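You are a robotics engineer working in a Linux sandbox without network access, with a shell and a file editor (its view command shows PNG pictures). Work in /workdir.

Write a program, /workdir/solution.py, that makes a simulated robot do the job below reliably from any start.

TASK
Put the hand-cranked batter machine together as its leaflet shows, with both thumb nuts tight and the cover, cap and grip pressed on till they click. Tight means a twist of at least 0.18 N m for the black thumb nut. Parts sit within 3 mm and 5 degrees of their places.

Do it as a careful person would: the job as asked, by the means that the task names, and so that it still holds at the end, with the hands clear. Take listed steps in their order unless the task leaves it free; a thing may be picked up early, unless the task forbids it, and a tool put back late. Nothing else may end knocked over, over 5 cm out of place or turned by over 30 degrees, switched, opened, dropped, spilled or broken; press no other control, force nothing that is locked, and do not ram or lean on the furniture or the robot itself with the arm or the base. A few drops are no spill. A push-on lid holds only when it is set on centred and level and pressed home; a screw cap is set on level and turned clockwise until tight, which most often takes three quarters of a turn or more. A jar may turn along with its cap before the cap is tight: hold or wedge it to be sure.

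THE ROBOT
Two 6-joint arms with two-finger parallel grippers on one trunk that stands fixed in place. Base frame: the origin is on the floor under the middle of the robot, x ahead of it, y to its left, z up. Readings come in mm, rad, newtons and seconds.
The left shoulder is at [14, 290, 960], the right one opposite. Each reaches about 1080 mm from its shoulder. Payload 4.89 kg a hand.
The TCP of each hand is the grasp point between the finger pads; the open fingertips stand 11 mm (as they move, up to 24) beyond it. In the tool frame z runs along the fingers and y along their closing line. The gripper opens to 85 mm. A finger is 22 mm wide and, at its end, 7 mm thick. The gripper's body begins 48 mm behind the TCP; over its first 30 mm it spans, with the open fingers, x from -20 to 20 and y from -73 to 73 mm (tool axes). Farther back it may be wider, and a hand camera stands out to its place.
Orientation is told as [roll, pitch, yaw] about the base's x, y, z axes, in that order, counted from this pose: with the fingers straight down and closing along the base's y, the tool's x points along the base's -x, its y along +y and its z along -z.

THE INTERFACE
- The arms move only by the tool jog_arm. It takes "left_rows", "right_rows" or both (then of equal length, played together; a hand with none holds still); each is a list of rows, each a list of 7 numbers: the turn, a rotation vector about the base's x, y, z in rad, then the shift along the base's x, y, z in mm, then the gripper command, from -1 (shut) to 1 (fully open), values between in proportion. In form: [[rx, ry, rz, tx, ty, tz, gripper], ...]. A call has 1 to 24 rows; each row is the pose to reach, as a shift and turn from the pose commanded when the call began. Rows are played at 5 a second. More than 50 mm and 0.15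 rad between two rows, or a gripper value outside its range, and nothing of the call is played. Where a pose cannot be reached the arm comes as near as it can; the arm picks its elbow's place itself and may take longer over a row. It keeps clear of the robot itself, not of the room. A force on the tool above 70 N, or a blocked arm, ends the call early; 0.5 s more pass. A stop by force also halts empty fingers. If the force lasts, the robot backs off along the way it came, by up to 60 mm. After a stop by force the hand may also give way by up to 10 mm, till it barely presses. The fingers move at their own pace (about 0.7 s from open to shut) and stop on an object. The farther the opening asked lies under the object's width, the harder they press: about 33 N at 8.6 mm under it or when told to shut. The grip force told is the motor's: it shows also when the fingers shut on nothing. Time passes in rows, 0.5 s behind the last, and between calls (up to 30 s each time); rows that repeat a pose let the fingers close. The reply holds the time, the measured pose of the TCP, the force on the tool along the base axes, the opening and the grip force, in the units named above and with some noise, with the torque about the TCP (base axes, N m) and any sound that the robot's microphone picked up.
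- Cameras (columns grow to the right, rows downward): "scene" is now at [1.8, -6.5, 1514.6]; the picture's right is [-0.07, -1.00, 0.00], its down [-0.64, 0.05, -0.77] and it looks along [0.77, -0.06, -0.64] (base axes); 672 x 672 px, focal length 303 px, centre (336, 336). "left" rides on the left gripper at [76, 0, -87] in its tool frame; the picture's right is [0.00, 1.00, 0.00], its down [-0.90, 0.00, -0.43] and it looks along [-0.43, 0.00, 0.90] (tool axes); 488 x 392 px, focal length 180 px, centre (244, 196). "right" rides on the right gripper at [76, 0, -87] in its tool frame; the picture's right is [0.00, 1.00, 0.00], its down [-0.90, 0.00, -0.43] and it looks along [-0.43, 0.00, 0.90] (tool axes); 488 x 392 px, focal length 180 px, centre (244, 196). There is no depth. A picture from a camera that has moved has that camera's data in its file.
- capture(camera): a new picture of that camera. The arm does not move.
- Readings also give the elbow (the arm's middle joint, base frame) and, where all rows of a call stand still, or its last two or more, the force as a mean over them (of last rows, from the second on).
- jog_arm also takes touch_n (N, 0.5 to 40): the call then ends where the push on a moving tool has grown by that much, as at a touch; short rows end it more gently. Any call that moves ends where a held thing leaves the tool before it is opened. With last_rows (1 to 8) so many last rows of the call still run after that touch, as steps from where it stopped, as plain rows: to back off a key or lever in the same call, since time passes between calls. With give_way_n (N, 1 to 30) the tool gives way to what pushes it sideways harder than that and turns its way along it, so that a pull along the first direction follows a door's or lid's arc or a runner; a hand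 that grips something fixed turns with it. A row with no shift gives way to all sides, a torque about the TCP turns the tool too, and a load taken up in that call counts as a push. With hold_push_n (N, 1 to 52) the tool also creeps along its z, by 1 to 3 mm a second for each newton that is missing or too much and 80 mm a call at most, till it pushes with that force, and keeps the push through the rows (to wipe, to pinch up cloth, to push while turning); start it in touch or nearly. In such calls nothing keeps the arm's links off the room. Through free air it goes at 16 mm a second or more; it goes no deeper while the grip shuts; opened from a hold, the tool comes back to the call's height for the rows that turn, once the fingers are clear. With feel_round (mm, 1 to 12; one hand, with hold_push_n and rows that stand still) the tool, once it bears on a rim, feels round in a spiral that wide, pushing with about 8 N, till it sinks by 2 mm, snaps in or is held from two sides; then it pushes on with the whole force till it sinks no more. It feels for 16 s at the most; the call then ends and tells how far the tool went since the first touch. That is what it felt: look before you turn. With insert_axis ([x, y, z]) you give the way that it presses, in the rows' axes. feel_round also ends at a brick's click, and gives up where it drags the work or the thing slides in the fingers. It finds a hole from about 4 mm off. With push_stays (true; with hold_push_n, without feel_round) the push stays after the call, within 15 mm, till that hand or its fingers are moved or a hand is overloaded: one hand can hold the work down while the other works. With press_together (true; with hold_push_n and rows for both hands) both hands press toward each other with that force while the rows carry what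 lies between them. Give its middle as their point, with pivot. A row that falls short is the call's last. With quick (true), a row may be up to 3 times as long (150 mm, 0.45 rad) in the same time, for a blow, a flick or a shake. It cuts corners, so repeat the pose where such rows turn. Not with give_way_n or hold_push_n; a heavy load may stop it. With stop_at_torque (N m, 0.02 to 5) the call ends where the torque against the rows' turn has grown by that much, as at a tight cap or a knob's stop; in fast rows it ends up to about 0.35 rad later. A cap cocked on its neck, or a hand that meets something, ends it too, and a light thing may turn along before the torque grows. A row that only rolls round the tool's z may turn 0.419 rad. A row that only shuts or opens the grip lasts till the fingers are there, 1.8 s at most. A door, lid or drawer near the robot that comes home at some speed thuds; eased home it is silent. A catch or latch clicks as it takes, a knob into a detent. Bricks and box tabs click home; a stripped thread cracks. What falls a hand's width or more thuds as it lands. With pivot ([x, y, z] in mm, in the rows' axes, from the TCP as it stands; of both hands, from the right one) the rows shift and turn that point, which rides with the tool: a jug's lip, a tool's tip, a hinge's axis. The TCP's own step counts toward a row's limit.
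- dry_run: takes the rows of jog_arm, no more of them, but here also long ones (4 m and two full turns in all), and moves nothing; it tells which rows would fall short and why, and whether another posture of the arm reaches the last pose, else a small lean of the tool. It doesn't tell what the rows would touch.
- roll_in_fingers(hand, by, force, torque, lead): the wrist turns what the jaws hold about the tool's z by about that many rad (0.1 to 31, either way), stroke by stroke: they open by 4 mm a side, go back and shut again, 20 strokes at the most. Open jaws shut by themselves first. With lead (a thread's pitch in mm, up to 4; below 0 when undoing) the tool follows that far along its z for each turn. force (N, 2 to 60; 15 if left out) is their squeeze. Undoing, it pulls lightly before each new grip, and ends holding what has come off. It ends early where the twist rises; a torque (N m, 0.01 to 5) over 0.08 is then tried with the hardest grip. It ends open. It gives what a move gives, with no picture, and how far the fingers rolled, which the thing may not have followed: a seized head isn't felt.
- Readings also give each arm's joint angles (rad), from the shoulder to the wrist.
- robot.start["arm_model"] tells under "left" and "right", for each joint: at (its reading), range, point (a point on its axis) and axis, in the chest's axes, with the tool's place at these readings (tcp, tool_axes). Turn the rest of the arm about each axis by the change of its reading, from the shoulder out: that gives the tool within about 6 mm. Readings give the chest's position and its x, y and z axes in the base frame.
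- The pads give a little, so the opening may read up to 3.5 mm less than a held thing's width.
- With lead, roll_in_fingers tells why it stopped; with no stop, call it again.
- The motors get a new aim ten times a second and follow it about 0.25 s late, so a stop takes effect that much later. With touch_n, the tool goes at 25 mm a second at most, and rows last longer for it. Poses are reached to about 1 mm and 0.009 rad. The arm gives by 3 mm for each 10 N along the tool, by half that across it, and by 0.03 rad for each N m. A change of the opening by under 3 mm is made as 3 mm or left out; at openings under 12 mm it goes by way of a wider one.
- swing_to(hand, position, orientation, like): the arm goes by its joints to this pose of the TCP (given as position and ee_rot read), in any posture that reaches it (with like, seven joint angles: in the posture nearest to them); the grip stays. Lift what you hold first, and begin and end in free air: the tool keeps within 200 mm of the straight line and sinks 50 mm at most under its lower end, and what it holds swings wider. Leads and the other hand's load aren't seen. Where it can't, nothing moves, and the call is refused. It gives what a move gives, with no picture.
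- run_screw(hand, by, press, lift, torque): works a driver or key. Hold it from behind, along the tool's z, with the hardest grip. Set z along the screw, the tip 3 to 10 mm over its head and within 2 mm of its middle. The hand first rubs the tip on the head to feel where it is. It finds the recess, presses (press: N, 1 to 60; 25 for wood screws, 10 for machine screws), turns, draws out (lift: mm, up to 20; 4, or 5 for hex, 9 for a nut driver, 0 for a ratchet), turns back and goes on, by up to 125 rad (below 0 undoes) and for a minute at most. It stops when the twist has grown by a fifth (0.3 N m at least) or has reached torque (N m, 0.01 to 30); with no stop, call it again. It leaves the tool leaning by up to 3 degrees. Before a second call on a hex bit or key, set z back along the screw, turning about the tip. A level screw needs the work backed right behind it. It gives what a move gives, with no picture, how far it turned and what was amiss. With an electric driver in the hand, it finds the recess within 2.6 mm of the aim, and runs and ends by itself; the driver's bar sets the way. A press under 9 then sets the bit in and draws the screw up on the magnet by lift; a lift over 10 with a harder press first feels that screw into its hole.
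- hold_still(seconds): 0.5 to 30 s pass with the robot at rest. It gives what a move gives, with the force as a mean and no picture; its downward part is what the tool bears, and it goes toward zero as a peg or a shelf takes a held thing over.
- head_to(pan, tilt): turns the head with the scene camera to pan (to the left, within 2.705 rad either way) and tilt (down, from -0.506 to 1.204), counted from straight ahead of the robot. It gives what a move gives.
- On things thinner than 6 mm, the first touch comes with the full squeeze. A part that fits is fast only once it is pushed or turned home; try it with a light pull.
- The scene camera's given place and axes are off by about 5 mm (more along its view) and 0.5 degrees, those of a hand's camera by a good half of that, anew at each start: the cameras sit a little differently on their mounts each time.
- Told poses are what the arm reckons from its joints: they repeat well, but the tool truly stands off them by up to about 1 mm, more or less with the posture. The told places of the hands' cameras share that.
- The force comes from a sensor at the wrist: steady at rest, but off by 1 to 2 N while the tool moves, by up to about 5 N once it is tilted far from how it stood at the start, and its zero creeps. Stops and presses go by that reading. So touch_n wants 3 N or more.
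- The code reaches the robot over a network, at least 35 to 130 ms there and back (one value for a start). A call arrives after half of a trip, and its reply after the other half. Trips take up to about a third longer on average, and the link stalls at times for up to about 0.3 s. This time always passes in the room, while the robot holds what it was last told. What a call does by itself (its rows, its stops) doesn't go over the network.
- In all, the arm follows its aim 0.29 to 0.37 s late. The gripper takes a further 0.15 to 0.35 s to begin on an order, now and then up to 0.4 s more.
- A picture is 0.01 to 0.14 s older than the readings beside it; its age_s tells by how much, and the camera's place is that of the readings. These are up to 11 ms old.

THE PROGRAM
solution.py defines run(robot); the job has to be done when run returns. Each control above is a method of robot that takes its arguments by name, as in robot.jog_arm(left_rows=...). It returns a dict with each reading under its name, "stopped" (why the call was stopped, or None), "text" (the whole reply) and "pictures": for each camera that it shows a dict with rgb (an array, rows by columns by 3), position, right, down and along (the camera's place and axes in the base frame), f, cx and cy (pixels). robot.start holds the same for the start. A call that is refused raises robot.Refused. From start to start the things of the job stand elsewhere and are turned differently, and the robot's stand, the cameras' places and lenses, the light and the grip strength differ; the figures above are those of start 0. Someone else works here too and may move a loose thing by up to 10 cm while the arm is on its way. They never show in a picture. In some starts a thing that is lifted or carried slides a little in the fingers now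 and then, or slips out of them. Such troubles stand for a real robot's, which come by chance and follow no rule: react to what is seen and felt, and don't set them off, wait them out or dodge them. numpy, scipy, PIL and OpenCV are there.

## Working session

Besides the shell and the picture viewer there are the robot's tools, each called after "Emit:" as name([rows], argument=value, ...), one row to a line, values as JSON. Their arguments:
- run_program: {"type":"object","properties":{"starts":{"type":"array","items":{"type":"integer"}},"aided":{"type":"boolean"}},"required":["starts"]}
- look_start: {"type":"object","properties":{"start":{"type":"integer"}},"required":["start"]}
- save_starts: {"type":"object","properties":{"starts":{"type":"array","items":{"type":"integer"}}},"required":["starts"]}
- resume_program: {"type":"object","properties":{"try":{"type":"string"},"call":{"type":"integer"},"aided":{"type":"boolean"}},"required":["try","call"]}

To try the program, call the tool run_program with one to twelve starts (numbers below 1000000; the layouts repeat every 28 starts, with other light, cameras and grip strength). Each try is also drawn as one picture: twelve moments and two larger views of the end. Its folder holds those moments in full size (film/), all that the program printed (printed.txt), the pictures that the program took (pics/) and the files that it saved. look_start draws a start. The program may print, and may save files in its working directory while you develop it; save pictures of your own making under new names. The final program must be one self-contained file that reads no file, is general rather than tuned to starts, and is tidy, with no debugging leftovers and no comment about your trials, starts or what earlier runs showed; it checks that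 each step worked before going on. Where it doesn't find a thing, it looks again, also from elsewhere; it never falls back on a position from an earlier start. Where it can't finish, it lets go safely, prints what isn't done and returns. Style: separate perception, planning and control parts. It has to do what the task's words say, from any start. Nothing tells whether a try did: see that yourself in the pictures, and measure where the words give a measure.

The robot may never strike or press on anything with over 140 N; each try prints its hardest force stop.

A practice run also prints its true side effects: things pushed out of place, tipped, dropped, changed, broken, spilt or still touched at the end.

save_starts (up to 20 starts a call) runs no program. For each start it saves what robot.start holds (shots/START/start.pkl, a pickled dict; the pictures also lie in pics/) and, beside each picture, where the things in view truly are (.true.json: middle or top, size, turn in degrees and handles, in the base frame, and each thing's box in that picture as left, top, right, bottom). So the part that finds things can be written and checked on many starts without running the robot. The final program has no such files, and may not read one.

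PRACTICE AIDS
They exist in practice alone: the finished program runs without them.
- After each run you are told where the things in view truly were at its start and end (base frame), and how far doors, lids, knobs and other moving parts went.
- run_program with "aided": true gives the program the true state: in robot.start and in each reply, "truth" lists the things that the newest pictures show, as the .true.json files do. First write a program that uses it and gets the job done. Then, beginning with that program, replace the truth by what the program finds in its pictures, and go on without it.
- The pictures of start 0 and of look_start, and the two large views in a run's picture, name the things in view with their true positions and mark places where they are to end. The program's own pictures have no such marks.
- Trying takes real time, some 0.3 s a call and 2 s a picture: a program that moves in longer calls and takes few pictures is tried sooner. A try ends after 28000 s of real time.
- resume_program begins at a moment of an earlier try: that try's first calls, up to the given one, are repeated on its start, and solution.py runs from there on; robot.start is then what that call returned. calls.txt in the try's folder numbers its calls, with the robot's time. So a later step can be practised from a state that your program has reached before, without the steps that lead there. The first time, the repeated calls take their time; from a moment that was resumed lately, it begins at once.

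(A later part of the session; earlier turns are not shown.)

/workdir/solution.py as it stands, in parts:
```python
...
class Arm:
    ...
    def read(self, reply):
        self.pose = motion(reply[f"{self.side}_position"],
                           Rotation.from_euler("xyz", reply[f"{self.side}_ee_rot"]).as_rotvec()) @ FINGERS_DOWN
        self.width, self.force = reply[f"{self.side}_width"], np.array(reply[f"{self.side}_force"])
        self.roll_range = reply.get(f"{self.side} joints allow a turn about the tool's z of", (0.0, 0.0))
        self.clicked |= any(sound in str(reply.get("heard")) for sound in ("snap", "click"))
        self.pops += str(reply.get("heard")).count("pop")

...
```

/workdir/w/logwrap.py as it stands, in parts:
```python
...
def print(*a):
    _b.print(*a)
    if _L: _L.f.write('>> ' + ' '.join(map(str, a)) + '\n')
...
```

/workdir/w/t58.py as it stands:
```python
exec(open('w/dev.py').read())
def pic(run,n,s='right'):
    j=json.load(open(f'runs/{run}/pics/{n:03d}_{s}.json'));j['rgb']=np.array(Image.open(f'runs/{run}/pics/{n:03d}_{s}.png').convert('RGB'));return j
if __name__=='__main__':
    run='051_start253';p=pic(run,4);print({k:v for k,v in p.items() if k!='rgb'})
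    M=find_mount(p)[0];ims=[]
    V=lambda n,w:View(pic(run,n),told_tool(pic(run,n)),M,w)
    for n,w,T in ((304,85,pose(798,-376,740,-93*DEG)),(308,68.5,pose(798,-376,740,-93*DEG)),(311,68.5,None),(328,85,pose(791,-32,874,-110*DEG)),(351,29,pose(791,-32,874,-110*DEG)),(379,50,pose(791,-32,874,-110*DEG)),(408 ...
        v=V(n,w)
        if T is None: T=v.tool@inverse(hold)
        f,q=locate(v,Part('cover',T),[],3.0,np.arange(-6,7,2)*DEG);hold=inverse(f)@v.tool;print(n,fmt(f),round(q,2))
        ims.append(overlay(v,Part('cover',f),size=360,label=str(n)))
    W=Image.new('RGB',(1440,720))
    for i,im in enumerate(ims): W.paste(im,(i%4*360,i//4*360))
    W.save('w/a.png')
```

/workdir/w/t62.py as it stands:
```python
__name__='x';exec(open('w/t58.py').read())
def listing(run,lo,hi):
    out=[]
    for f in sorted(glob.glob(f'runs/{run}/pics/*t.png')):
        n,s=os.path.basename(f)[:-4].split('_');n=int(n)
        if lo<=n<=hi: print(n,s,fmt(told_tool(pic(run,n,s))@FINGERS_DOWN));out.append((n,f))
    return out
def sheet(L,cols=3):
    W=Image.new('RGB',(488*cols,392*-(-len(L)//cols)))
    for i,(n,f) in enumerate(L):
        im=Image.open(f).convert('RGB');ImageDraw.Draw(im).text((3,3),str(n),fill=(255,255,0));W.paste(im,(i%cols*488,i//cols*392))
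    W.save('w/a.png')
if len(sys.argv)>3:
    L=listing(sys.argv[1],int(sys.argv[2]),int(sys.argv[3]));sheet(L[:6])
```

View /workdir/w/a.png

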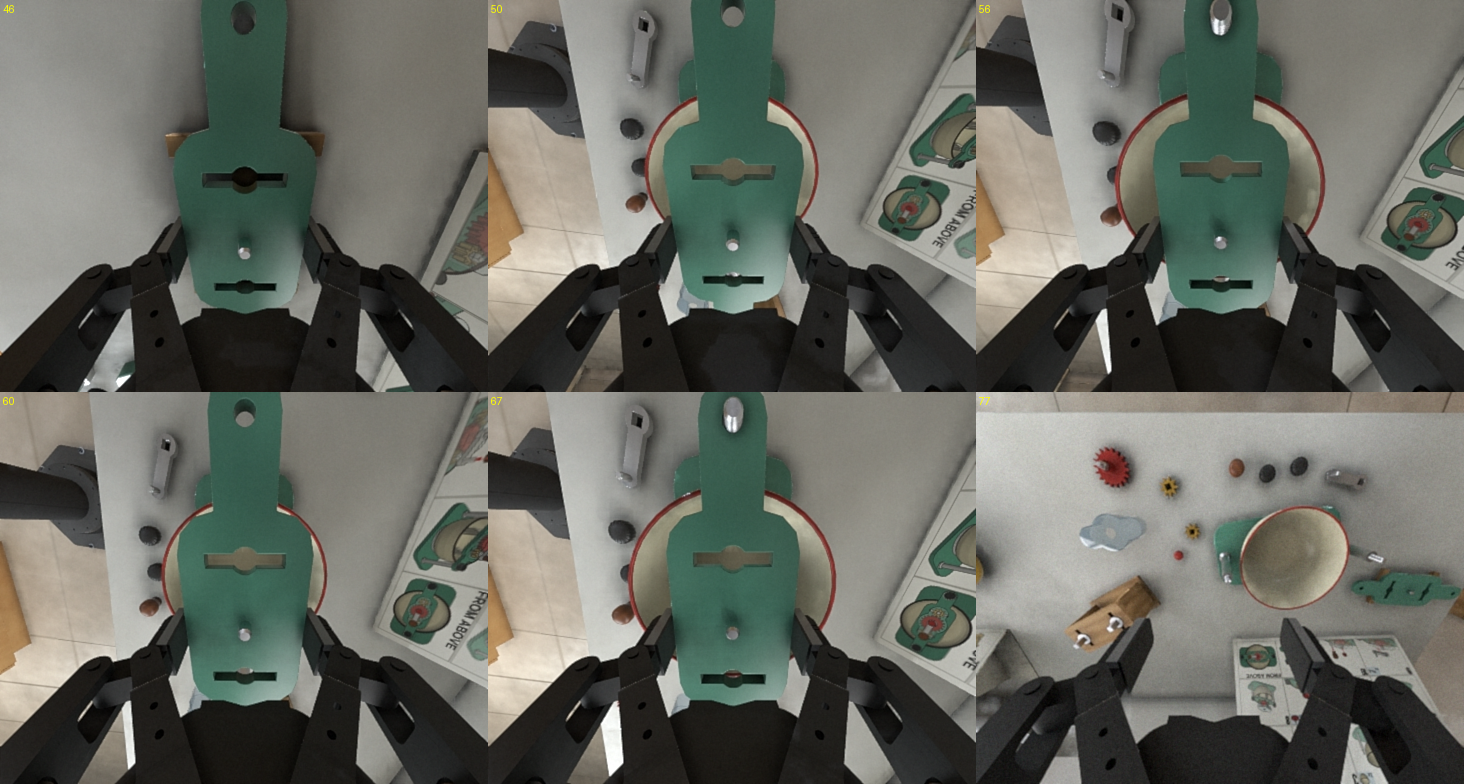

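Emit:
run_program(starts=[296,297,298,299,412,413,414,415,416,417,418,419])

```text
start 296: the program ran to its end; ended at 844 s after 367 calls; force stops 0; side effects: none; picture: runs/060_start296/film.png
truly, at the start (base frame, mm): batter machine stand middle [758.0, -9.0, 813.0], turned -85.0 degrees; enamel batter bowl middle [705.0, 244.0, 786.0], turned -79.0 degrees; gear bridge middle [912.0, 182.0, 762.0], turned -100.0 degrees; paddle beater middle [885.0, -338.0, 809.0], turned -95.0 degrees; small gear middle [628.0, -210.0, 746.0], turned -66.0 degrees; paddle beater middle [878.0, -419.0, 809.0], turned -95.0 degrees; small gear middle [691.0, -169.0, 746.0], turned -91.0 degrees; large gear middle [685.0, -324.0, 764.0], turned -69.0 degrees; crank arm middle [612.0, 77.0, 755.0], turned -100.0 degrees; black thumb nut middle [649.0, -9.0, 748.0], turned -97.0 degrees; black thumb nut middle [746.0, -185.0, 748.0], turned -56.0 degrees; gear cover middle [778.0, -344.0, 754.0], turned -90.0 degrees; wooden crank grip middle [732.0, -239.0, 758.0], turned -74.0 degrees; beater holder middle [881.0, -378.0, 792.0], turned -95.0 degrees; samovar urn middle [786.0, -695.0, 796.0], turned -90.0 degrees
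truly, at the end (base frame, mm): batter machine stand middle [758.0, -9.0, 813.0], turned -85.0 degrees; enamel batter bowl middle [757.0, -10.0, 802.0], turned -118.0 degrees; gear bridge middle [758.0, -9.0, 874.0], turned -85.0 degrees; paddle beater middle [755.0, 32.0, 839.0], turned -85.0 degrees; small gear middle [762.0, -51.0, 883.0], turned -85.0 degrees; paddle beater middle [762.0, -50.0, 839.0], turned -85.0 degrees; small gear middle [755.0, 32.0, 883.0], turned 95.0 degrees; large gear middle [758.0, -9.0, 899.0], turned -83.0 degrees; crank arm middle [761.0, -35.0, 918.0], turned -84.0 degrees; black thumb nut middle [748.0, 95.0, 882.0], turned -146.0 degrees; black thumb nut middle [767.0, -112.0, 882.0], turned -80.0 degrees; gear cover middle [758.0, -9.0, 888.0], turned -85.0 degrees; red hub cap middle [758.0, -10.0, 922.0], turned 171.0 degrees; wooden crank grip middle [764.0, -64.0, 930.0], turned -69.0 degrees; beater holder middle [881.0, -378.0, 792.0], turned -95.0 degrees
right small gear: it slipped out of the fingers
The batter machine is together.

start 297: the program ran to its end; ended at 778 s after 341 calls; force stops 0; side effects: none; picture: runs/060_start297/film.png
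truly, at the start (base frame, mm): batter machine stand middle [744.0, -46.0, 813.0], turned -88.0 degrees; enamel batter bowl middle [717.0, 241.0, 786.0], turned -97.0 degrees; gear bridge middle [898.0, 267.0, 762.0], turned -71.0 degrees; paddle beater middle [892.0, -345.0, 809.0], turned -55.0 degrees; small gear middle [631.0, -194.0, 746.0], turned -97.0 degrees; paddle beater middle [938.0, -411.0, 809.0], turned -55.0 degrees; small gear middle [861.0, -194.0, 746.0], turned -84.0 degrees; large gear middle [665.0, -309.0, 764.0], turned -104.0 degrees; crank arm middle [617.0, 77.0, 755.0], turned -92.0 degrees; black thumb nut middle [636.0, -5.0, 748.0], turned -93.0 degrees; black thumb nut middle [631.0, -55.0, 748.0], turned -79.0 degrees; gear cover middle [770.0, -336.0, 754.0], turned -100.0 degrees; red hub cap middle [858.0, -137.0, 747.0], turned -121.0 degrees; wooden crank grip middle [621.0, -122.0, 758.0], turned -79.0 degrees
truly, at the end (base frame, mm): batter machine stand middle [744.0, -46.0, 813.0], turned -88.0 degrees; enamel batter bowl middle [744.0, -45.0, 802.0], turned -128.0 degrees; gear bridge middle [744.0, -46.0, 874.0], turned -88.0 degrees; paddle beater middle [743.0, -6.0, 839.0], turned -88.0 degrees; small gear middle [743.0, -5.0, 883.0], turned 92.0 degrees; paddle beater middle [746.0, -87.0, 839.0], turned -88.0 degrees; small gear middle [746.0, -87.0, 883.0], turned -88.0 degrees; large gear middle [744.0, -46.0, 899.0], turned -88.0 degrees; crank arm middle [744.0, -73.0, 918.0], turned -88.0 degrees; black thumb nut middle [741.0, 58.0, 882.0], turned -74.0 degrees; black thumb nut middle [748.0, -149.0, 882.0], turned -74.0 degrees; gear cover middle [744.0, -46.0, 888.0], turned -88.0 degrees; red hub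 cap middle [744.0, -47.0, 922.0], turned 151.0 degrees; wooden crank grip middle [745.0, -102.0, 930.0], turned -76.0 degrees
The batter machine is together.

start 298: the program ran to its end; ended at 781 s after 347 calls; force stops 0; side effects: none; picture: runs/060_start298/film.png
truly, at the start (base frame, mm): batter machine stand middle [760.0, -31.0, 813.0], turned -93.0 degrees; enamel batter bowl middle [722.0, 261.0, 786.0], turned -80.0 degrees; gear bridge middle [882.0, 241.0, 762.0], turned -84.0 degrees; paddle beater middle [946.0, -297.0, 809.0], turned -96.0 degrees; small gear middle [640.0, -201.0, 746.0], turned -75.0 degrees; paddle beater middle [938.0, -377.0, 809.0], turned -96.0 degrees; small gear middle [704.0, -189.0, 746.0], turned -87.0 degrees; large gear middle [655.0, -299.0, 764.0], turned -79.0 degrees; crank arm middle [638.0, 93.0, 755.0], turned -91.0 degrees; black thumb nut middle [639.0, 3.0, 748.0], turned -97.0 degrees; black thumb nut middle [625.0, -64.0, 748.0], turned -112.0 degrees; gear cover middle [781.0, -315.0, 754.0], turned -121.0 degrees; wooden crank grip middle [647.0, -145.0, 758.0], turned -108.0 degrees; beater holder middle [942.0, -337.0, 792.0], turned -96.0 degrees; samovar urn middle [786.0, -695.0, 796.0], turned -90.0 degrees
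truly, at the end (base frame, mm): batter machine stand middle [760.0, -31.0, 813.0], turned -93.0 degrees; enamel batter bowl middle [761.0, -32.0, 802.0], turned -127.0 degrees; gear bridge middle [761.0, -31.0, 874.0], turned -93.0 degrees; paddle beater middle [764.0, 9.0, 839.0], turned -93.0 degrees; small gear middle [759.0, -72.0, 883.0], turned -93.0 degrees; paddle beater middle [759.0, -71.0, 839.0], turned -93.0 degrees; small gear middle [764.0, 10.0, 883.0], turned 87.0 degrees; large gear middle [761.0, -32.0, 899.0], turned -93.0 degrees; crank arm middle [759.0, -58.0, 918.0], turned -94.0 degrees; black thumb nut middle [766.0, 73.0, 882.0], turned -97.0 degrees; black thumb nut middle [755.0, -135.0, 882.0], turned -86.0 degrees; gear cover middle [761.0, -31.0, 888.0], turned -93.0 degrees; red hub cap middle [760.0, -32.0, 922.0], turned -132.0 degrees; wooden crank grip middle [757.0, -87.0, 930.0], turned -111.0 degrees
The batter machine is together.

start 299: the program ran to its end; ended at 804 s after 362 calls; force stops 0; side effects: none; picture: runs/060_start299/film.png
truly, at the start (base frame, mm): batter machine stand middle [769.0, -47.0, 813.0], turned -88.0 degrees; enamel batter bowl middle [688.0, 264.0, 786.0], turned -90.0 degrees; gear bridge middle [896.0, 234.0, 762.0], turned -97.0 degrees; paddle beater middle [886.0, -288.0, 809.0], turned -84.0 degrees; small gear middle [621.0, -197.0, 746.0], turned -112.0 degrees; paddle beater middle [894.0, -368.0, 809.0], turned -84.0 degrees; small gear middle [713.0, -222.0, 746.0], turned -93.0 degrees; large gear middle [638.0, -282.0, 764.0], turned -82.0 degrees; crank arm middle [659.0, 81.0, 755.0], turned -85.0 degrees; black thumb nut middle [627.0, -6.0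, 748.0], turned -85.0 degrees; black thumb nut middle [625.0, -77.0, 748.0], turned -84.0 degrees; gear cover middle [733.0, -332.0, 754.0], turned -96.0 degrees; red hub cap middle [919.0, -192.0, 747.0], turned -61.0 degrees; wooden crank grip middle [662.0, -137.0, 758.0], turned -69.0 degrees; beater holder middle [890.0, -328.0, 792.0], turned -84.0 degrees; drying rest middle [896.0, 234.0, 746.0], turned -97.0 degrees
truly, at the end (base frame, mm): batter machine stand middle [770.0, -47.0, 813.0], turned -88.0 degrees; enamel batter bowl middle [769.0, -48.0, 802.0], turned -147.0 degrees; gear bridge middle [770.0, -48.0, 874.0], turned -88.0 degrees; paddle beater middle [768.0, -7.0, 839.0], turned -88.0 degrees; small gear middle [772.0, -90.0, 883.0], turned -88.0 degrees; paddle beater middle [771.0, -89.0, 839.0], turned -88.0 degrees; small gear middle [768.0, -7.0, 883.0], turned 92.0 degrees; large gear middle [770.0, -48.0, 899.0], turned -88.0 degrees; crank arm middle [771.0, -75.0, 918.0], turned -88.0 degrees; black thumb nut middle [766.0, 57.0, 882.0], turned -53.0 degrees; black thumb nut middle [773.0, -151.0, 882.0], turned -52.0 degrees; gear cover middle [770.0, -48.0, 888.0], turned -88.0 degrees; red hub cap middle [770.0, -49.0, 922.0], turned -69.0 degrees; wooden crank grip middle [772.0, -104.0, 930.0], turned -81.0 degrees
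bowl: it isn't where it was
The batter machine is together.

start 412: the program ran to its end; ended at 787 s after 340 calls; force stops 0; side effects: none; picture: runs/060_start412/film.png
truly, at the start (base frame, mm): batter machine stand middle [772.0, -39.0, 813.0], turned -101.0 degrees; enamel batter bowl middle [706.0, 267.0, 786.0], turned -85.0 degrees; gear bridge middle [912.0, 278.0, 762.0], turned -83.0 degrees; paddle beater middle [892.0, -321.0, 809.0], turned -77.0 degrees; small gear middle [613.0, -175.0, 746.0], turned -86.0 degrees; paddle beater middle [911.0, -400.0, 809.0], turned -77.0 degrees; small gear middle [730.0, -219.0, 746.0], turned -90.0 degrees; large gear middle [682.0, -287.0, 764.0], turned -98.0 degrees; crank arm middle [621.0, 89.0, 755.0], turned -80.0 degrees; black thumb nut middle [636.0, 15.0, 748.0], turned -99.0 degrees; black thumb nut middle [625.0, -78.0, 748.0], turned -80.0 degrees; gear cover middle [769.0, -345.0, 754.0], turned -89.0 degrees; red hub cap middle [919.0, -80.0, 747.0], turned -91.0 degrees; wooden crank grip middle [627.0, -128.0, 758.0], turned -89.0 degrees; drying rest middle [912.0, 278.0, 746.0], turned -83.0 degrees; beater holder middle [901.0, -360.0, 792.0], turned -77.0 degrees
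truly, at the end (base frame, mm): batter machine stand middle [772.0, -39.0, 813.0], turned -101.0 degrees; enamel batter bowl middle [772.0, -40.0, 802.0], turned -139.0 degrees; gear bridge middle [772.0, -40.0, 874.0], turned -101.0 degrees; paddle beater middle [781.0, 0.0, 839.0], turned -101.0 degrees; small gear middle [765.0, -80.0, 883.0], turned -101.0 degrees; paddle beater middle [765.0, -80.0, 839.0], turned -101.0 degrees; small gear middle [781.0, 0.0, 883.0], turned 79.0 degrees; large gear middle [772.0, -41.0, 899.0], turned -101.0 degrees; crank arm middle [767.0, -66.0, 918.0], turned -101.0 degrees; black thumb nut middle [792.0, 63.0, 882.0], turned -64.0 degrees; black thumb nut middle [752.0, -141.0, 882.0], turned -150.0 degrees; gear cover middle [772.0, -40.0, 888.0], turned -101.0 degrees; red hub cap middle [772.0, -41.0, 922.0], turned -163.0 degrees; wooden crank grip middle [761.0, -95.0, 930.0], turned -85.0 degrees
The batter machine is together.

start 413: the program ran to its end; ended at 821 s after 346 calls; force stops 0; side effects: none; picture: runs/060_start413/film.png
truly, at the start (base frame, mm): batter machine stand middle [758.0, -26.0, 813.0], turned -86.0 degrees; enamel batter bowl middle [694.0, 258.0, 786.0], turned -85.0 degrees; gear bridge middle [866.0, 255.0, 762.0], turned -91.0 degrees; paddle beater middle [895.0, -250.0, 809.0], turned -74.0 degrees; small gear middle [668.0, -199.0, 746.0], turned -67.0 degrees; paddle beater middle [917.0, -328.0, 809.0], turned -74.0 degrees; small gear middle [731.0, -218.0, 746.0], turned -73.0 degrees; large gear middle [679.0, -290.0, 764.0], turned -91.0 degrees; crank arm middle [625.0, 116.0, 755.0], turned -74.0 degrees; black thumb nut middle [625.0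, -8.0, 748.0], turned -87.0 degrees; black thumb nut middle [624.0, -64.0, 748.0], turned -89.0 degrees; gear cover middle [791.0, -335.0, 754.0], turned -92.0 degrees; red hub cap middle [778.0, -235.0, 747.0], turned -81.0 degrees; wooden crank grip middle [618.0, -108.0, 758.0], turned -82.0 degrees; beater holder middle [906.0, -289.0, 792.0], turned -74.0 degrees; drying rest middle [866.0, 255.0, 746.0], turned -91.0 degrees
truly, at the end (base frame, mm): batter machine stand middle [758.0, -26.0, 813.0], turned -86.0 degrees; enamel batter bowl middle [758.0, -27.0, 802.0], turned -124.0 degrees; gear bridge middle [758.0, -26.0, 874.0], turned -86.0 degrees; paddle beater middle [755.0, 14.0, 839.0], turned -86.0 degrees; small gear middle [755.0, 15.0, 883.0], turned 94.0 degrees; paddle beater middle [761.0, -67.0, 839.0], turned -85.0 degrees; small gear middle [761.0, -68.0, 883.0], turned -83.0 degrees; large gear middle [758.0, -27.0, 899.0], turned -88.0 degrees; crank arm middle [760.0, -53.0, 918.0], turned -86.0 degrees; black thumb nut middle [751.0, 78.0, 882.0], turned -69.0 degrees; black thumb nut middle [766.0, -129.0, 882.0], turned -161.0 degrees; gear cover middle [758.0, -26.0, 888.0], turned -85.0 degrees; red hub cap middle [758.0, -28.0, 922.0], turned -104.0 degrees; wooden crank grip middle [762.0, -82.0, 930.0], turned -77.0 degrees
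The batter machine is together.

start 414: the program ran to its end; ended at 880 s after 354 calls; force stops 0; side effects: none; picture: runs/060_start414/film.png
truly, at the start (base frame, mm): batter machine stand middle [784.0, -32.0, 813.0], turned -106.0 degrees; enamel batter bowl middle [678.0, 212.0, 786.0], turned -86.0 degrees; gear bridge middle [854.0, 269.0, 762.0], turned -88.0 degrees; paddle beater middle [902.0, -357.0, 809.0], turned -104.0 degrees; small gear middle [649.0, -240.0, 746.0], turned -111.0 degrees; paddle beater middle [883.0, -436.0, 809.0], turned -104.0 degrees; small gear middle [749.0, -230.0, 746.0], turned -101.0 degrees; large gear middle [672.0, -319.0, 764.0], turned -82.0 degrees; crank arm middle [650.0, 72.0, 755.0], turned -83.0 degrees; black thumb nut middle [653.0, -3.0, 748.0], turned -94.0 degrees; black thumb nut middle [621.0, -77.0, 748.0], turned -96.0 degrees; gear cover middle [769.0, -339.0, 754.0], turned -88.0 degrees; red hub cap middle [835.0, -227.0, 747.0], turned -114.0 degrees; wooden crank grip middle [653.0, -152.0, 758.0], turned -116.0 degrees; beater holder middle [893.0, -397.0, 792.0], turned -104.0 degrees; samovar urn middle [786.0, -695.0, 796.0], turned -90.0 degrees
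truly, at the end (base frame, mm): batter machine stand middle [784.0, -32.0, 813.0], turned -106.0 degrees; enamel batter bowl middle [786.0, -32.0, 802.0], turned -65.0 degrees; gear bridge middle [785.0, -32.0, 874.0], turned -106.0 degrees; paddle beater middle [796.0, 7.0, 839.0], turned -106.0 degrees; small gear middle [774.0, -72.0, 883.0], turned -104.0 degrees; paddle beater middle [774.0, -71.0, 839.0], turned -104.0 degrees; small gear middle [797.0, 8.0, 883.0], turned 74.0 degrees; large gear middle [785.0, -33.0, 899.0], turned -106.0 degrees; crank arm middle [778.0, -58.0, 918.0], turned -106.0 degrees; black thumb nut middle [812.0, 68.0, 882.0], turned -77.0 degrees; black thumb nut middle [756.0, -132.0, 882.0], turned -95.0 degrees; gear cover middle [785.0, -32.0, 888.0], turned -105.0 degrees; red hub cap middle [785.0, -33.0, 922.0], turned -177.0 degrees; wooden crank grip middle [770.0, -86.0, 930.0], turned -117.0 degrees; beater holder middle [893.0, -397.0, 792.0], turned -104.0 degrees
The batter machine is together.

start 415: the program ran to its end; ended at 775 s after 348 calls; force stops 0; side effects: none; picture: runs/060_start415/film.png
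truly, at the start (base frame, mm): batter machine stand middle [818.0, -52.0, 813.0], turned -97.0 degrees; enamel batter bowl middle [692.0, 268.0, 786.0], turned -79.0 degrees; gear bridge middle [888.0, 231.0, 762.0], turned -87.0 degrees; paddle beater middle [930.0, -347.0, 809.0], turned -70.0 degrees; small gear middle [628.0, -216.0, 746.0], turned -109.0 degrees; paddle beater middle [957.0, -423.0, 809.0], turned -70.0 degrees; small gear middle [761.0, -214.0, 746.0], turned -86.0 degrees; large gear middle [659.0, -308.0, 764.0], turned -96.0 degrees; crank arm middle [620.0, 88.0, 755.0], turned -75.0 degrees; black thumb nut middle [633.0, 0.0, 748.0], turned -113.0 degrees; black thumb nut middle [667.0, -73.0, 748.0], turned -111.0 degrees; gear cover middle [764.0, -335.0, 754.0], turned -108.0 degrees; red hub cap middle [678.0, -236.0, 747.0], turned -68.0 degrees; wooden crank grip middle [617.0, -54.0, 758.0], turned -78.0 degrees; beater holder middle [944.0, -385.0, 792.0], turned -70.0 degrees
truly, at the end (base frame, mm): batter machine stand middle [818.0, -52.0, 813.0], turned -97.0 degrees; enamel batter bowl middle [818.0, -51.0, 802.0], turned -55.0 degrees; gear bridge middle [819.0, -53.0, 874.0], turned -97.0 degrees; paddle beater middle [824.0, -13.0, 839.0], turned -97.0 degrees; small gear middle [815.0, -93.0, 883.0], turned -96.0 degrees; paddle beater middle [815.0, -93.0, 839.0], turned -97.0 degrees; small gear middle [824.0, -13.0, 883.0], turned 83.0 degrees; large gear middle [819.0, -53.0, 899.0], turned -97.0 degrees; crank arm middle [816.0, -80.0, 918.0], turned -97.0 degrees; black thumb nut middle [830.0, 51.0, 882.0], turned 154.0 degrees; black thumb nut middle [806.0, -155.0, 882.0], turned -88.0 degrees; gear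 cover middle [819.0, -53.0, 888.0], turned -97.0 degrees; red hub cap middle [819.0, -54.0, 922.0], turned -105.0 degrees; wooden crank grip middle [813.0, -108.0, 930.0], turned -99.0 degrees
The batter machine is together.

start 416: the program ran to its end; ended at 767 s after 344 calls; force stops 0; side effects: none; picture: runs/060_start416/film.png
truly, at the start (base frame, mm): batter machine stand middle [774.0, -55.0, 813.0], turned -90.0 degrees; enamel batter bowl middle [735.0, 278.0, 786.0], turned -66.0 degrees; gear bridge middle [921.0, 231.0, 762.0], turned -101.0 degrees; paddle beater middle [893.0, -333.0, 809.0], turned -92.0 degrees; small gear middle [647.0, -200.0, 746.0], turned -110.0 degrees; paddle beater middle [890.0, -414.0, 809.0], turned -92.0 degrees; small gear middle [855.0, -237.0, 746.0], turned -60.0 degrees; large gear middle [654.0, -307.0, 764.0], turned -89.0 degrees; crank arm middle [669.0, 72.0, 755.0], turned -87.0 degrees; black thumb nut middle [610.0, 47.0, 748.0], turned -101.0 degrees; black thumb nut middle [638.0, -48.0, 748.0], turned -79.0 degrees; gear cover middle [761.0, -349.0, 754.0], turned -97.0 degrees; red hub cap middle [938.0, -181.0, 747.0], turned -128.0 degrees; wooden crank grip middle [618.0, -117.0, 758.0], turned -82.0 degrees; drying rest middle [921.0, 231.0, 746.0], turned -101.0 degrees
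truly, at the end (base frame, mm): batter machine stand middle [774.0, -55.0, 813.0], turned -90.0 degrees; enamel batter bowl middle [774.0, -56.0, 802.0], turned -125.0 degrees; gear bridge middle [775.0, -56.0, 874.0], turned -90.0 degrees; paddle beater middle [776.0, -15.0, 839.0], turned -91.0 degrees; small gear middle [776.0, -15.0, 883.0], turned 90.0 degrees; paddle beater middle [775.0, -97.0, 839.0], turned -91.0 degrees; small gear middle [775.0, -97.0, 883.0], turned -90.0 degrees; large gear middle [775.0, -56.0, 899.0], turned -91.0 degrees; crank arm middle [774.0, -83.0, 918.0], turned -91.0 degrees; black thumb nut middle [775.0, 49.0, 882.0], turned -86.0 degrees; black thumb nut middle [774.0, -159.0, 882.0], turned -108.0 degrees; gear cover middle [775.0, -56.0, 888.0], turned -90.0 degrees; red hub cap middle [775.0, -57.0, 922.0], turned -129.0 degrees; wooden crank grip middle [774.0, -112.0, 930.0], turned -83.0 degrees; beater holder middle [892.0, -373.0, 792.0], turned -92.0 degrees
The batter machine is together.

start 417: the program ran to its end; ended at 798 s after 355 calls; force stops 0; side effects: none; picture: runs/060_start417/film.png
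truly, at the start (base frame, mm): batter machine stand middle [750.0, -15.0, 813.0], turned -94.0 degrees; enamel batter bowl middle [720.0, 243.0, 786.0], turned -113.0 degrees; gear bridge middle [897.0, 223.0, 762.0], turned -92.0 degrees; paddle beater middle [959.0, -353.0, 809.0], turned -103.0 degrees; small gear middle [643.0, -222.0, 746.0], turned -68.0 degrees; paddle beater middle [941.0, -432.0, 809.0], turned -103.0 degrees; small gear middle [749.0, -220.0, 746.0], turned -103.0 degrees; large gear middle [662.0, -309.0, 764.0], turned -83.0 degrees; crank arm middle [606.0, 78.0, 755.0], turned -90.0 degrees; black thumb nut middle [627.0, -3.0, 748.0], turned -100.0 degrees; black thumb nut middle [645.0, -83.0, 748.0], turned -88.0 degrees; gear cover middle [756.0, -349.0, 754.0], turned -88.0 degrees; wooden crank grip middle [631.0, -133.0, 758.0], turned -99.0 degrees; samovar urn middle [786.0, -695.0, 796.0], turned -90.0 degrees; beater holder middle [950.0, -392.0, 792.0], turned -103.0 degrees
truly, at the end (base frame, mm): batter machine stand middle [750.0, -15.0, 813.0], turned -94.0 degrees; enamel batter bowl middle [750.0, -16.0, 802.0], turned -148.0 degrees; gear bridge middle [751.0, -15.0, 874.0], turned -94.0 degrees; paddle beater middle [753.0, 26.0, 839.0], turned -94.0 degrees; small gear middle [748.0, -56.0, 883.0], turned -94.0 degrees; paddle beater middle [748.0, -56.0, 839.0], turned -94.0 degrees; small gear middle [754.0, 26.0, 883.0], turned 86.0 degrees; large gear middle [750.0, -16.0, 899.0], turned -95.0 degrees; crank arm middle [748.0, -42.0, 918.0], turned -94.0 degrees; black thumb nut middle [758.0, 88.0, 882.0], turned -121.0 degrees; black thumb nut middle [743.0, -119.0, 882.0], turned -108.0 degrees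; gear cover middle [751.0, -15.0, 888.0], turned -94.0 degrees; red hub cap middle [750.0, -16.0, 922.0], turned -106.0 degrees; wooden crank grip middle [746.0, -71.0, 930.0], turned -88.0 degrees
bowl: it isn't where it was
The batter machine is together.

start 418: the program ran to its end; ended at 780 s after 342 calls; force stops 0; side effects: none; picture: runs/060_start418/film.png
truly, at the start (base frame, mm): batter machine stand middle [785.0, -40.0, 813.0], turned -87.0 degrees; enamel batter bowl middle [714.0, 263.0, 786.0], turned -105.0 degrees; gear bridge middle [928.0, 237.0, 762.0], turned -95.0 degrees; paddle beater middle [886.0, -351.0, 809.0], turned -62.0 degrees; small gear middle [657.0, -257.0, 746.0], turned -123.0 degrees; paddle beater middle [924.0, -422.0, 809.0], turned -62.0 degrees; small gear middle [722.0, -203.0, 746.0], turned -82.0 degrees; large gear middle [647.0, -339.0, 764.0], turned -111.0 degrees; crank arm middle [644.0, 80.0, 755.0], turned -123.0 degrees; black thumb nut middle [641.0, 2.0, 748.0], turned -76.0 degrees; black thumb nut middle [681.0, -47.0, 748.0], turned -96.0 degrees; gear cover middle [761.0, -354.0, 754.0], turned -114.0 degrees; red hub cap middle [794.0, -256.0, 747.0], turned -90.0 degrees; wooden crank grip middle [647.0, -129.0, 758.0], turned -103.0 degrees; beater holder middle [905.0, -386.0, 792.0], turned -62.0 degrees; drying rest middle [928.0, 237.0, 746.0], turned -95.0 degrees
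truly, at the end (base frame, mm): batter machine stand middle [785.0, -40.0, 813.0], turned -87.0 degrees; enamel batter bowl middle [784.0, -41.0, 802.0], turned -159.0 degrees; gear bridge middle [786.0, -40.0, 874.0], turned -87.0 degrees; paddle beater middle [784.0, 0.0, 839.0], turned -87.0 degrees; small gear middle [788.0, -80.0, 883.0], turned -87.0 degrees; paddle beater middle [788.0, -80.0, 839.0], turned -87.0 degrees; small gear middle [785.0, 0.0, 883.0], turned 93.0 degrees; large gear middle [786.0, -41.0, 899.0], turned -87.0 degrees; crank arm middle [787.0, -67.0, 918.0], turned -87.0 degrees; black thumb nut middle [790.0, -144.0, 882.0], turned -11.0 degrees; black thumb nut middle [780.0, 64.0, 882.0], turned -114.0 degrees; gear cover middle [786.0, -40.0, 888.0], turned -87.0 degrees; red hub cap middle [786.0, -41.0, 922.0], turned -162.0 degrees; wooden crank grip middle [788.0, -96.0, 930.0], turned -99.0 degrees
The batter machine is together.

start 419: the program ran to its end; ended at 749 s after 337 calls; force stops 0; side effects: none; picture: runs/060_start419/film.png
truly, at the start (base frame, mm): batter machine stand middle [822.0, -41.0, 813.0], turned -74.0 degrees; enamel batter bowl middle [731.0, 268.0, 786.0], turned -82.0 degrees; gear bridge middle [932.0, 240.0, 762.0], turned -84.0 degrees; paddle beater middle [980.0, -291.0, 809.0], turned -95.0 degrees; small gear middle [653.0, -264.0, 746.0], turned -99.0 degrees; paddle beater middle [972.0, -372.0, 809.0], turned -95.0 degrees; small gear middle [689.0, -198.0, 746.0], turned -117.0 degrees; large gear middle [685.0, -347.0, 764.0], turned -75.0 degrees; crank arm middle [690.0, 66.0, 755.0], turned -94.0 degrees; black thumb nut middle [620.0, 64.0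, 748.0], turned -86.0 degrees; black thumb nut middle [650.0, -60.0, 748.0], turned -72.0 degrees; gear cover middle [798.0, -344.0, 754.0], turned -102.0 degrees; red hub cap middle [795.0, -239.0, 747.0], turned -74.0 degrees; wooden crank grip middle [636.0, -187.0, 758.0], turned -109.0 degrees
truly, at the end (base frame, mm): batter machine stand middle [822.0, -41.0, 813.0], turned -74.0 degrees; enamel batter bowl middle [822.0, -42.0, 802.0], turned -153.0 degrees; gear bridge middle [822.0, -42.0, 874.0], turned -74.0 degrees; paddle beater middle [811.0, -3.0, 839.0], turned -74.0 degrees; small gear middle [833.0, -82.0, 883.0], turned -74.0 degrees; paddle beater middle [833.0, -81.0, 839.0], turned -74.0 degrees; small gear middle [811.0, -2.0, 883.0], turned 106.0 degrees; large gear middle [822.0, -42.0, 899.0], turned -74.0 degrees; crank arm middle [829.0, -68.0, 918.0], turned -75.0 degrees; black thumb nut middle [794.0, 59.0, 882.0], turned -53.0 degrees; black thumb nut middle [851.0, -141.0, 882.0], turned -70.0 degrees; gear cover middle [822.0, -42.0, 888.0], turned -74.0 degrees; red hub cap middle [822.0, -43.0, 922.0], turned -149.0 degrees; wooden crank grip middle [836.0, -96.0, 930.0], turned -108.0 degrees
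The batter machine is together.
```

```bash
cd /workdir && md5sum solution.py w/solution_059.py runs/059_start283/solution.py runs/060_start419/solution.py && grep -nE "open\(|pickle|truth|note\(|TEST" solution.py; python -c "compile(open('solution.py').read(),'s','exec');print('ok')"; cat runs/059_*/printed.txt runs/060_*/printed.txt | sort | uniq -c; python w/t62.py 060_start296 195 250 | head -14
```

```text
02e95fc6c71672da323f587a6ffa8a7c  solution.py
02e95fc6c71672da323f587a6ffa8a7c  w/solution_059.py
02e95fc6c71672da323f587a6ffa8a7c  runs/059_start283/solution.py
02e95fc6c71672da323f587a6ffa8a7c  runs/060_start419/solution.py
ok
     24 The batter machine is together.
      4 bowl: it isn't where it was
      1 bridge: the hand can't set it in as it is held
      1 grip: it isn't where it was
      1 right small gear: it slipped out of the fingers
      2 right thumb nut: it isn't where it was
198 right 875.58 -418.10 921.53 yaw -5.52 tilt 9.68
202 right 875.56 -418.14 876.44 yaw -5.09 tilt 10.00
206 right 760.98 -49.53 1026.53 yaw 5.27 tilt 10.03
212 right 760.45 -50.10 906.48 yaw 5.27 tilt 10.02
216 right 760.77 -50.01 941.32 yaw 5.36 tilt 9.93
220 right 691.99 -169.27 810.94 yaw 18.32 tilt 0.63
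222 right 690.65 -169.45 811.12 yaw 78.90 tilt 0.30
226 right 691.14 -169.46 766.31 yaw 79.35 tilt 0.81
230 right 754.77 31.08 951.40 yaw -93.77 tilt 0.29
234 right 754.96 32.28 903.12 yaw -94.22 tilt 0.00
237 right 754.71 31.91 937.51 yaw -94.22 tilt 0.00
241 right 628.66 -210.71 812.01 yaw 3.61 tilt 0.00
243 right 627.95 -210.63 811.11 yaw 3.60 tilt 0.00
248 right 628.40 -210.48 766.46 yaw 3.59 tilt 0.69
```

View /workdir/runs/060_start296/film.png

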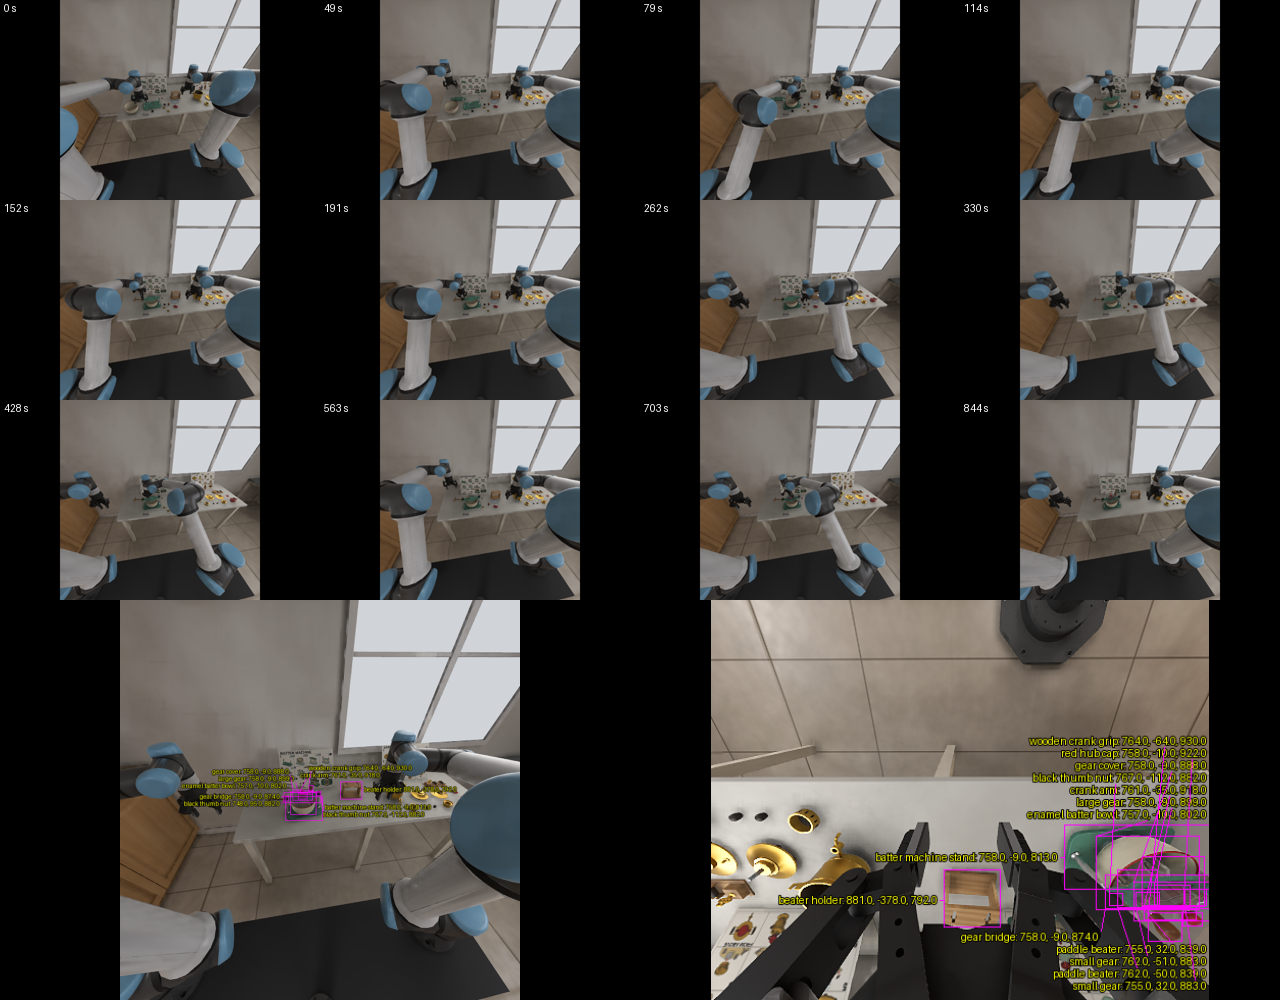

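```bash
cd /workdir && md5sum solution.py w/solution_059.py && python3 -c "import ast;ast.parse(open('solution.py').read());print('parses')" && wc -l solution.py && grep -nE "open\(|np\.load|pickle|truth|imread|imwrite|\.save\(" solution.py; ls runs | tail -26
```

```text
02e95fc6c71672da323f587a6ffa8a7c  solution.py
02e95fc6c71672da323f587a6ffa8a7c  w/solution_059.py
parses
1953 solution.py
058_start316
058_start317
059_start283
059_start284
059_start285
059_start286
059_start287
059_start288
059_start289
059_start291
059_start292
059_start293
059_start294
059_start295
060_start296
060_start297
060_start298
060_start299
060_start412
060_start413
060_start414
060_start415
060_start416
060_start417
060_start418
060_start419
```

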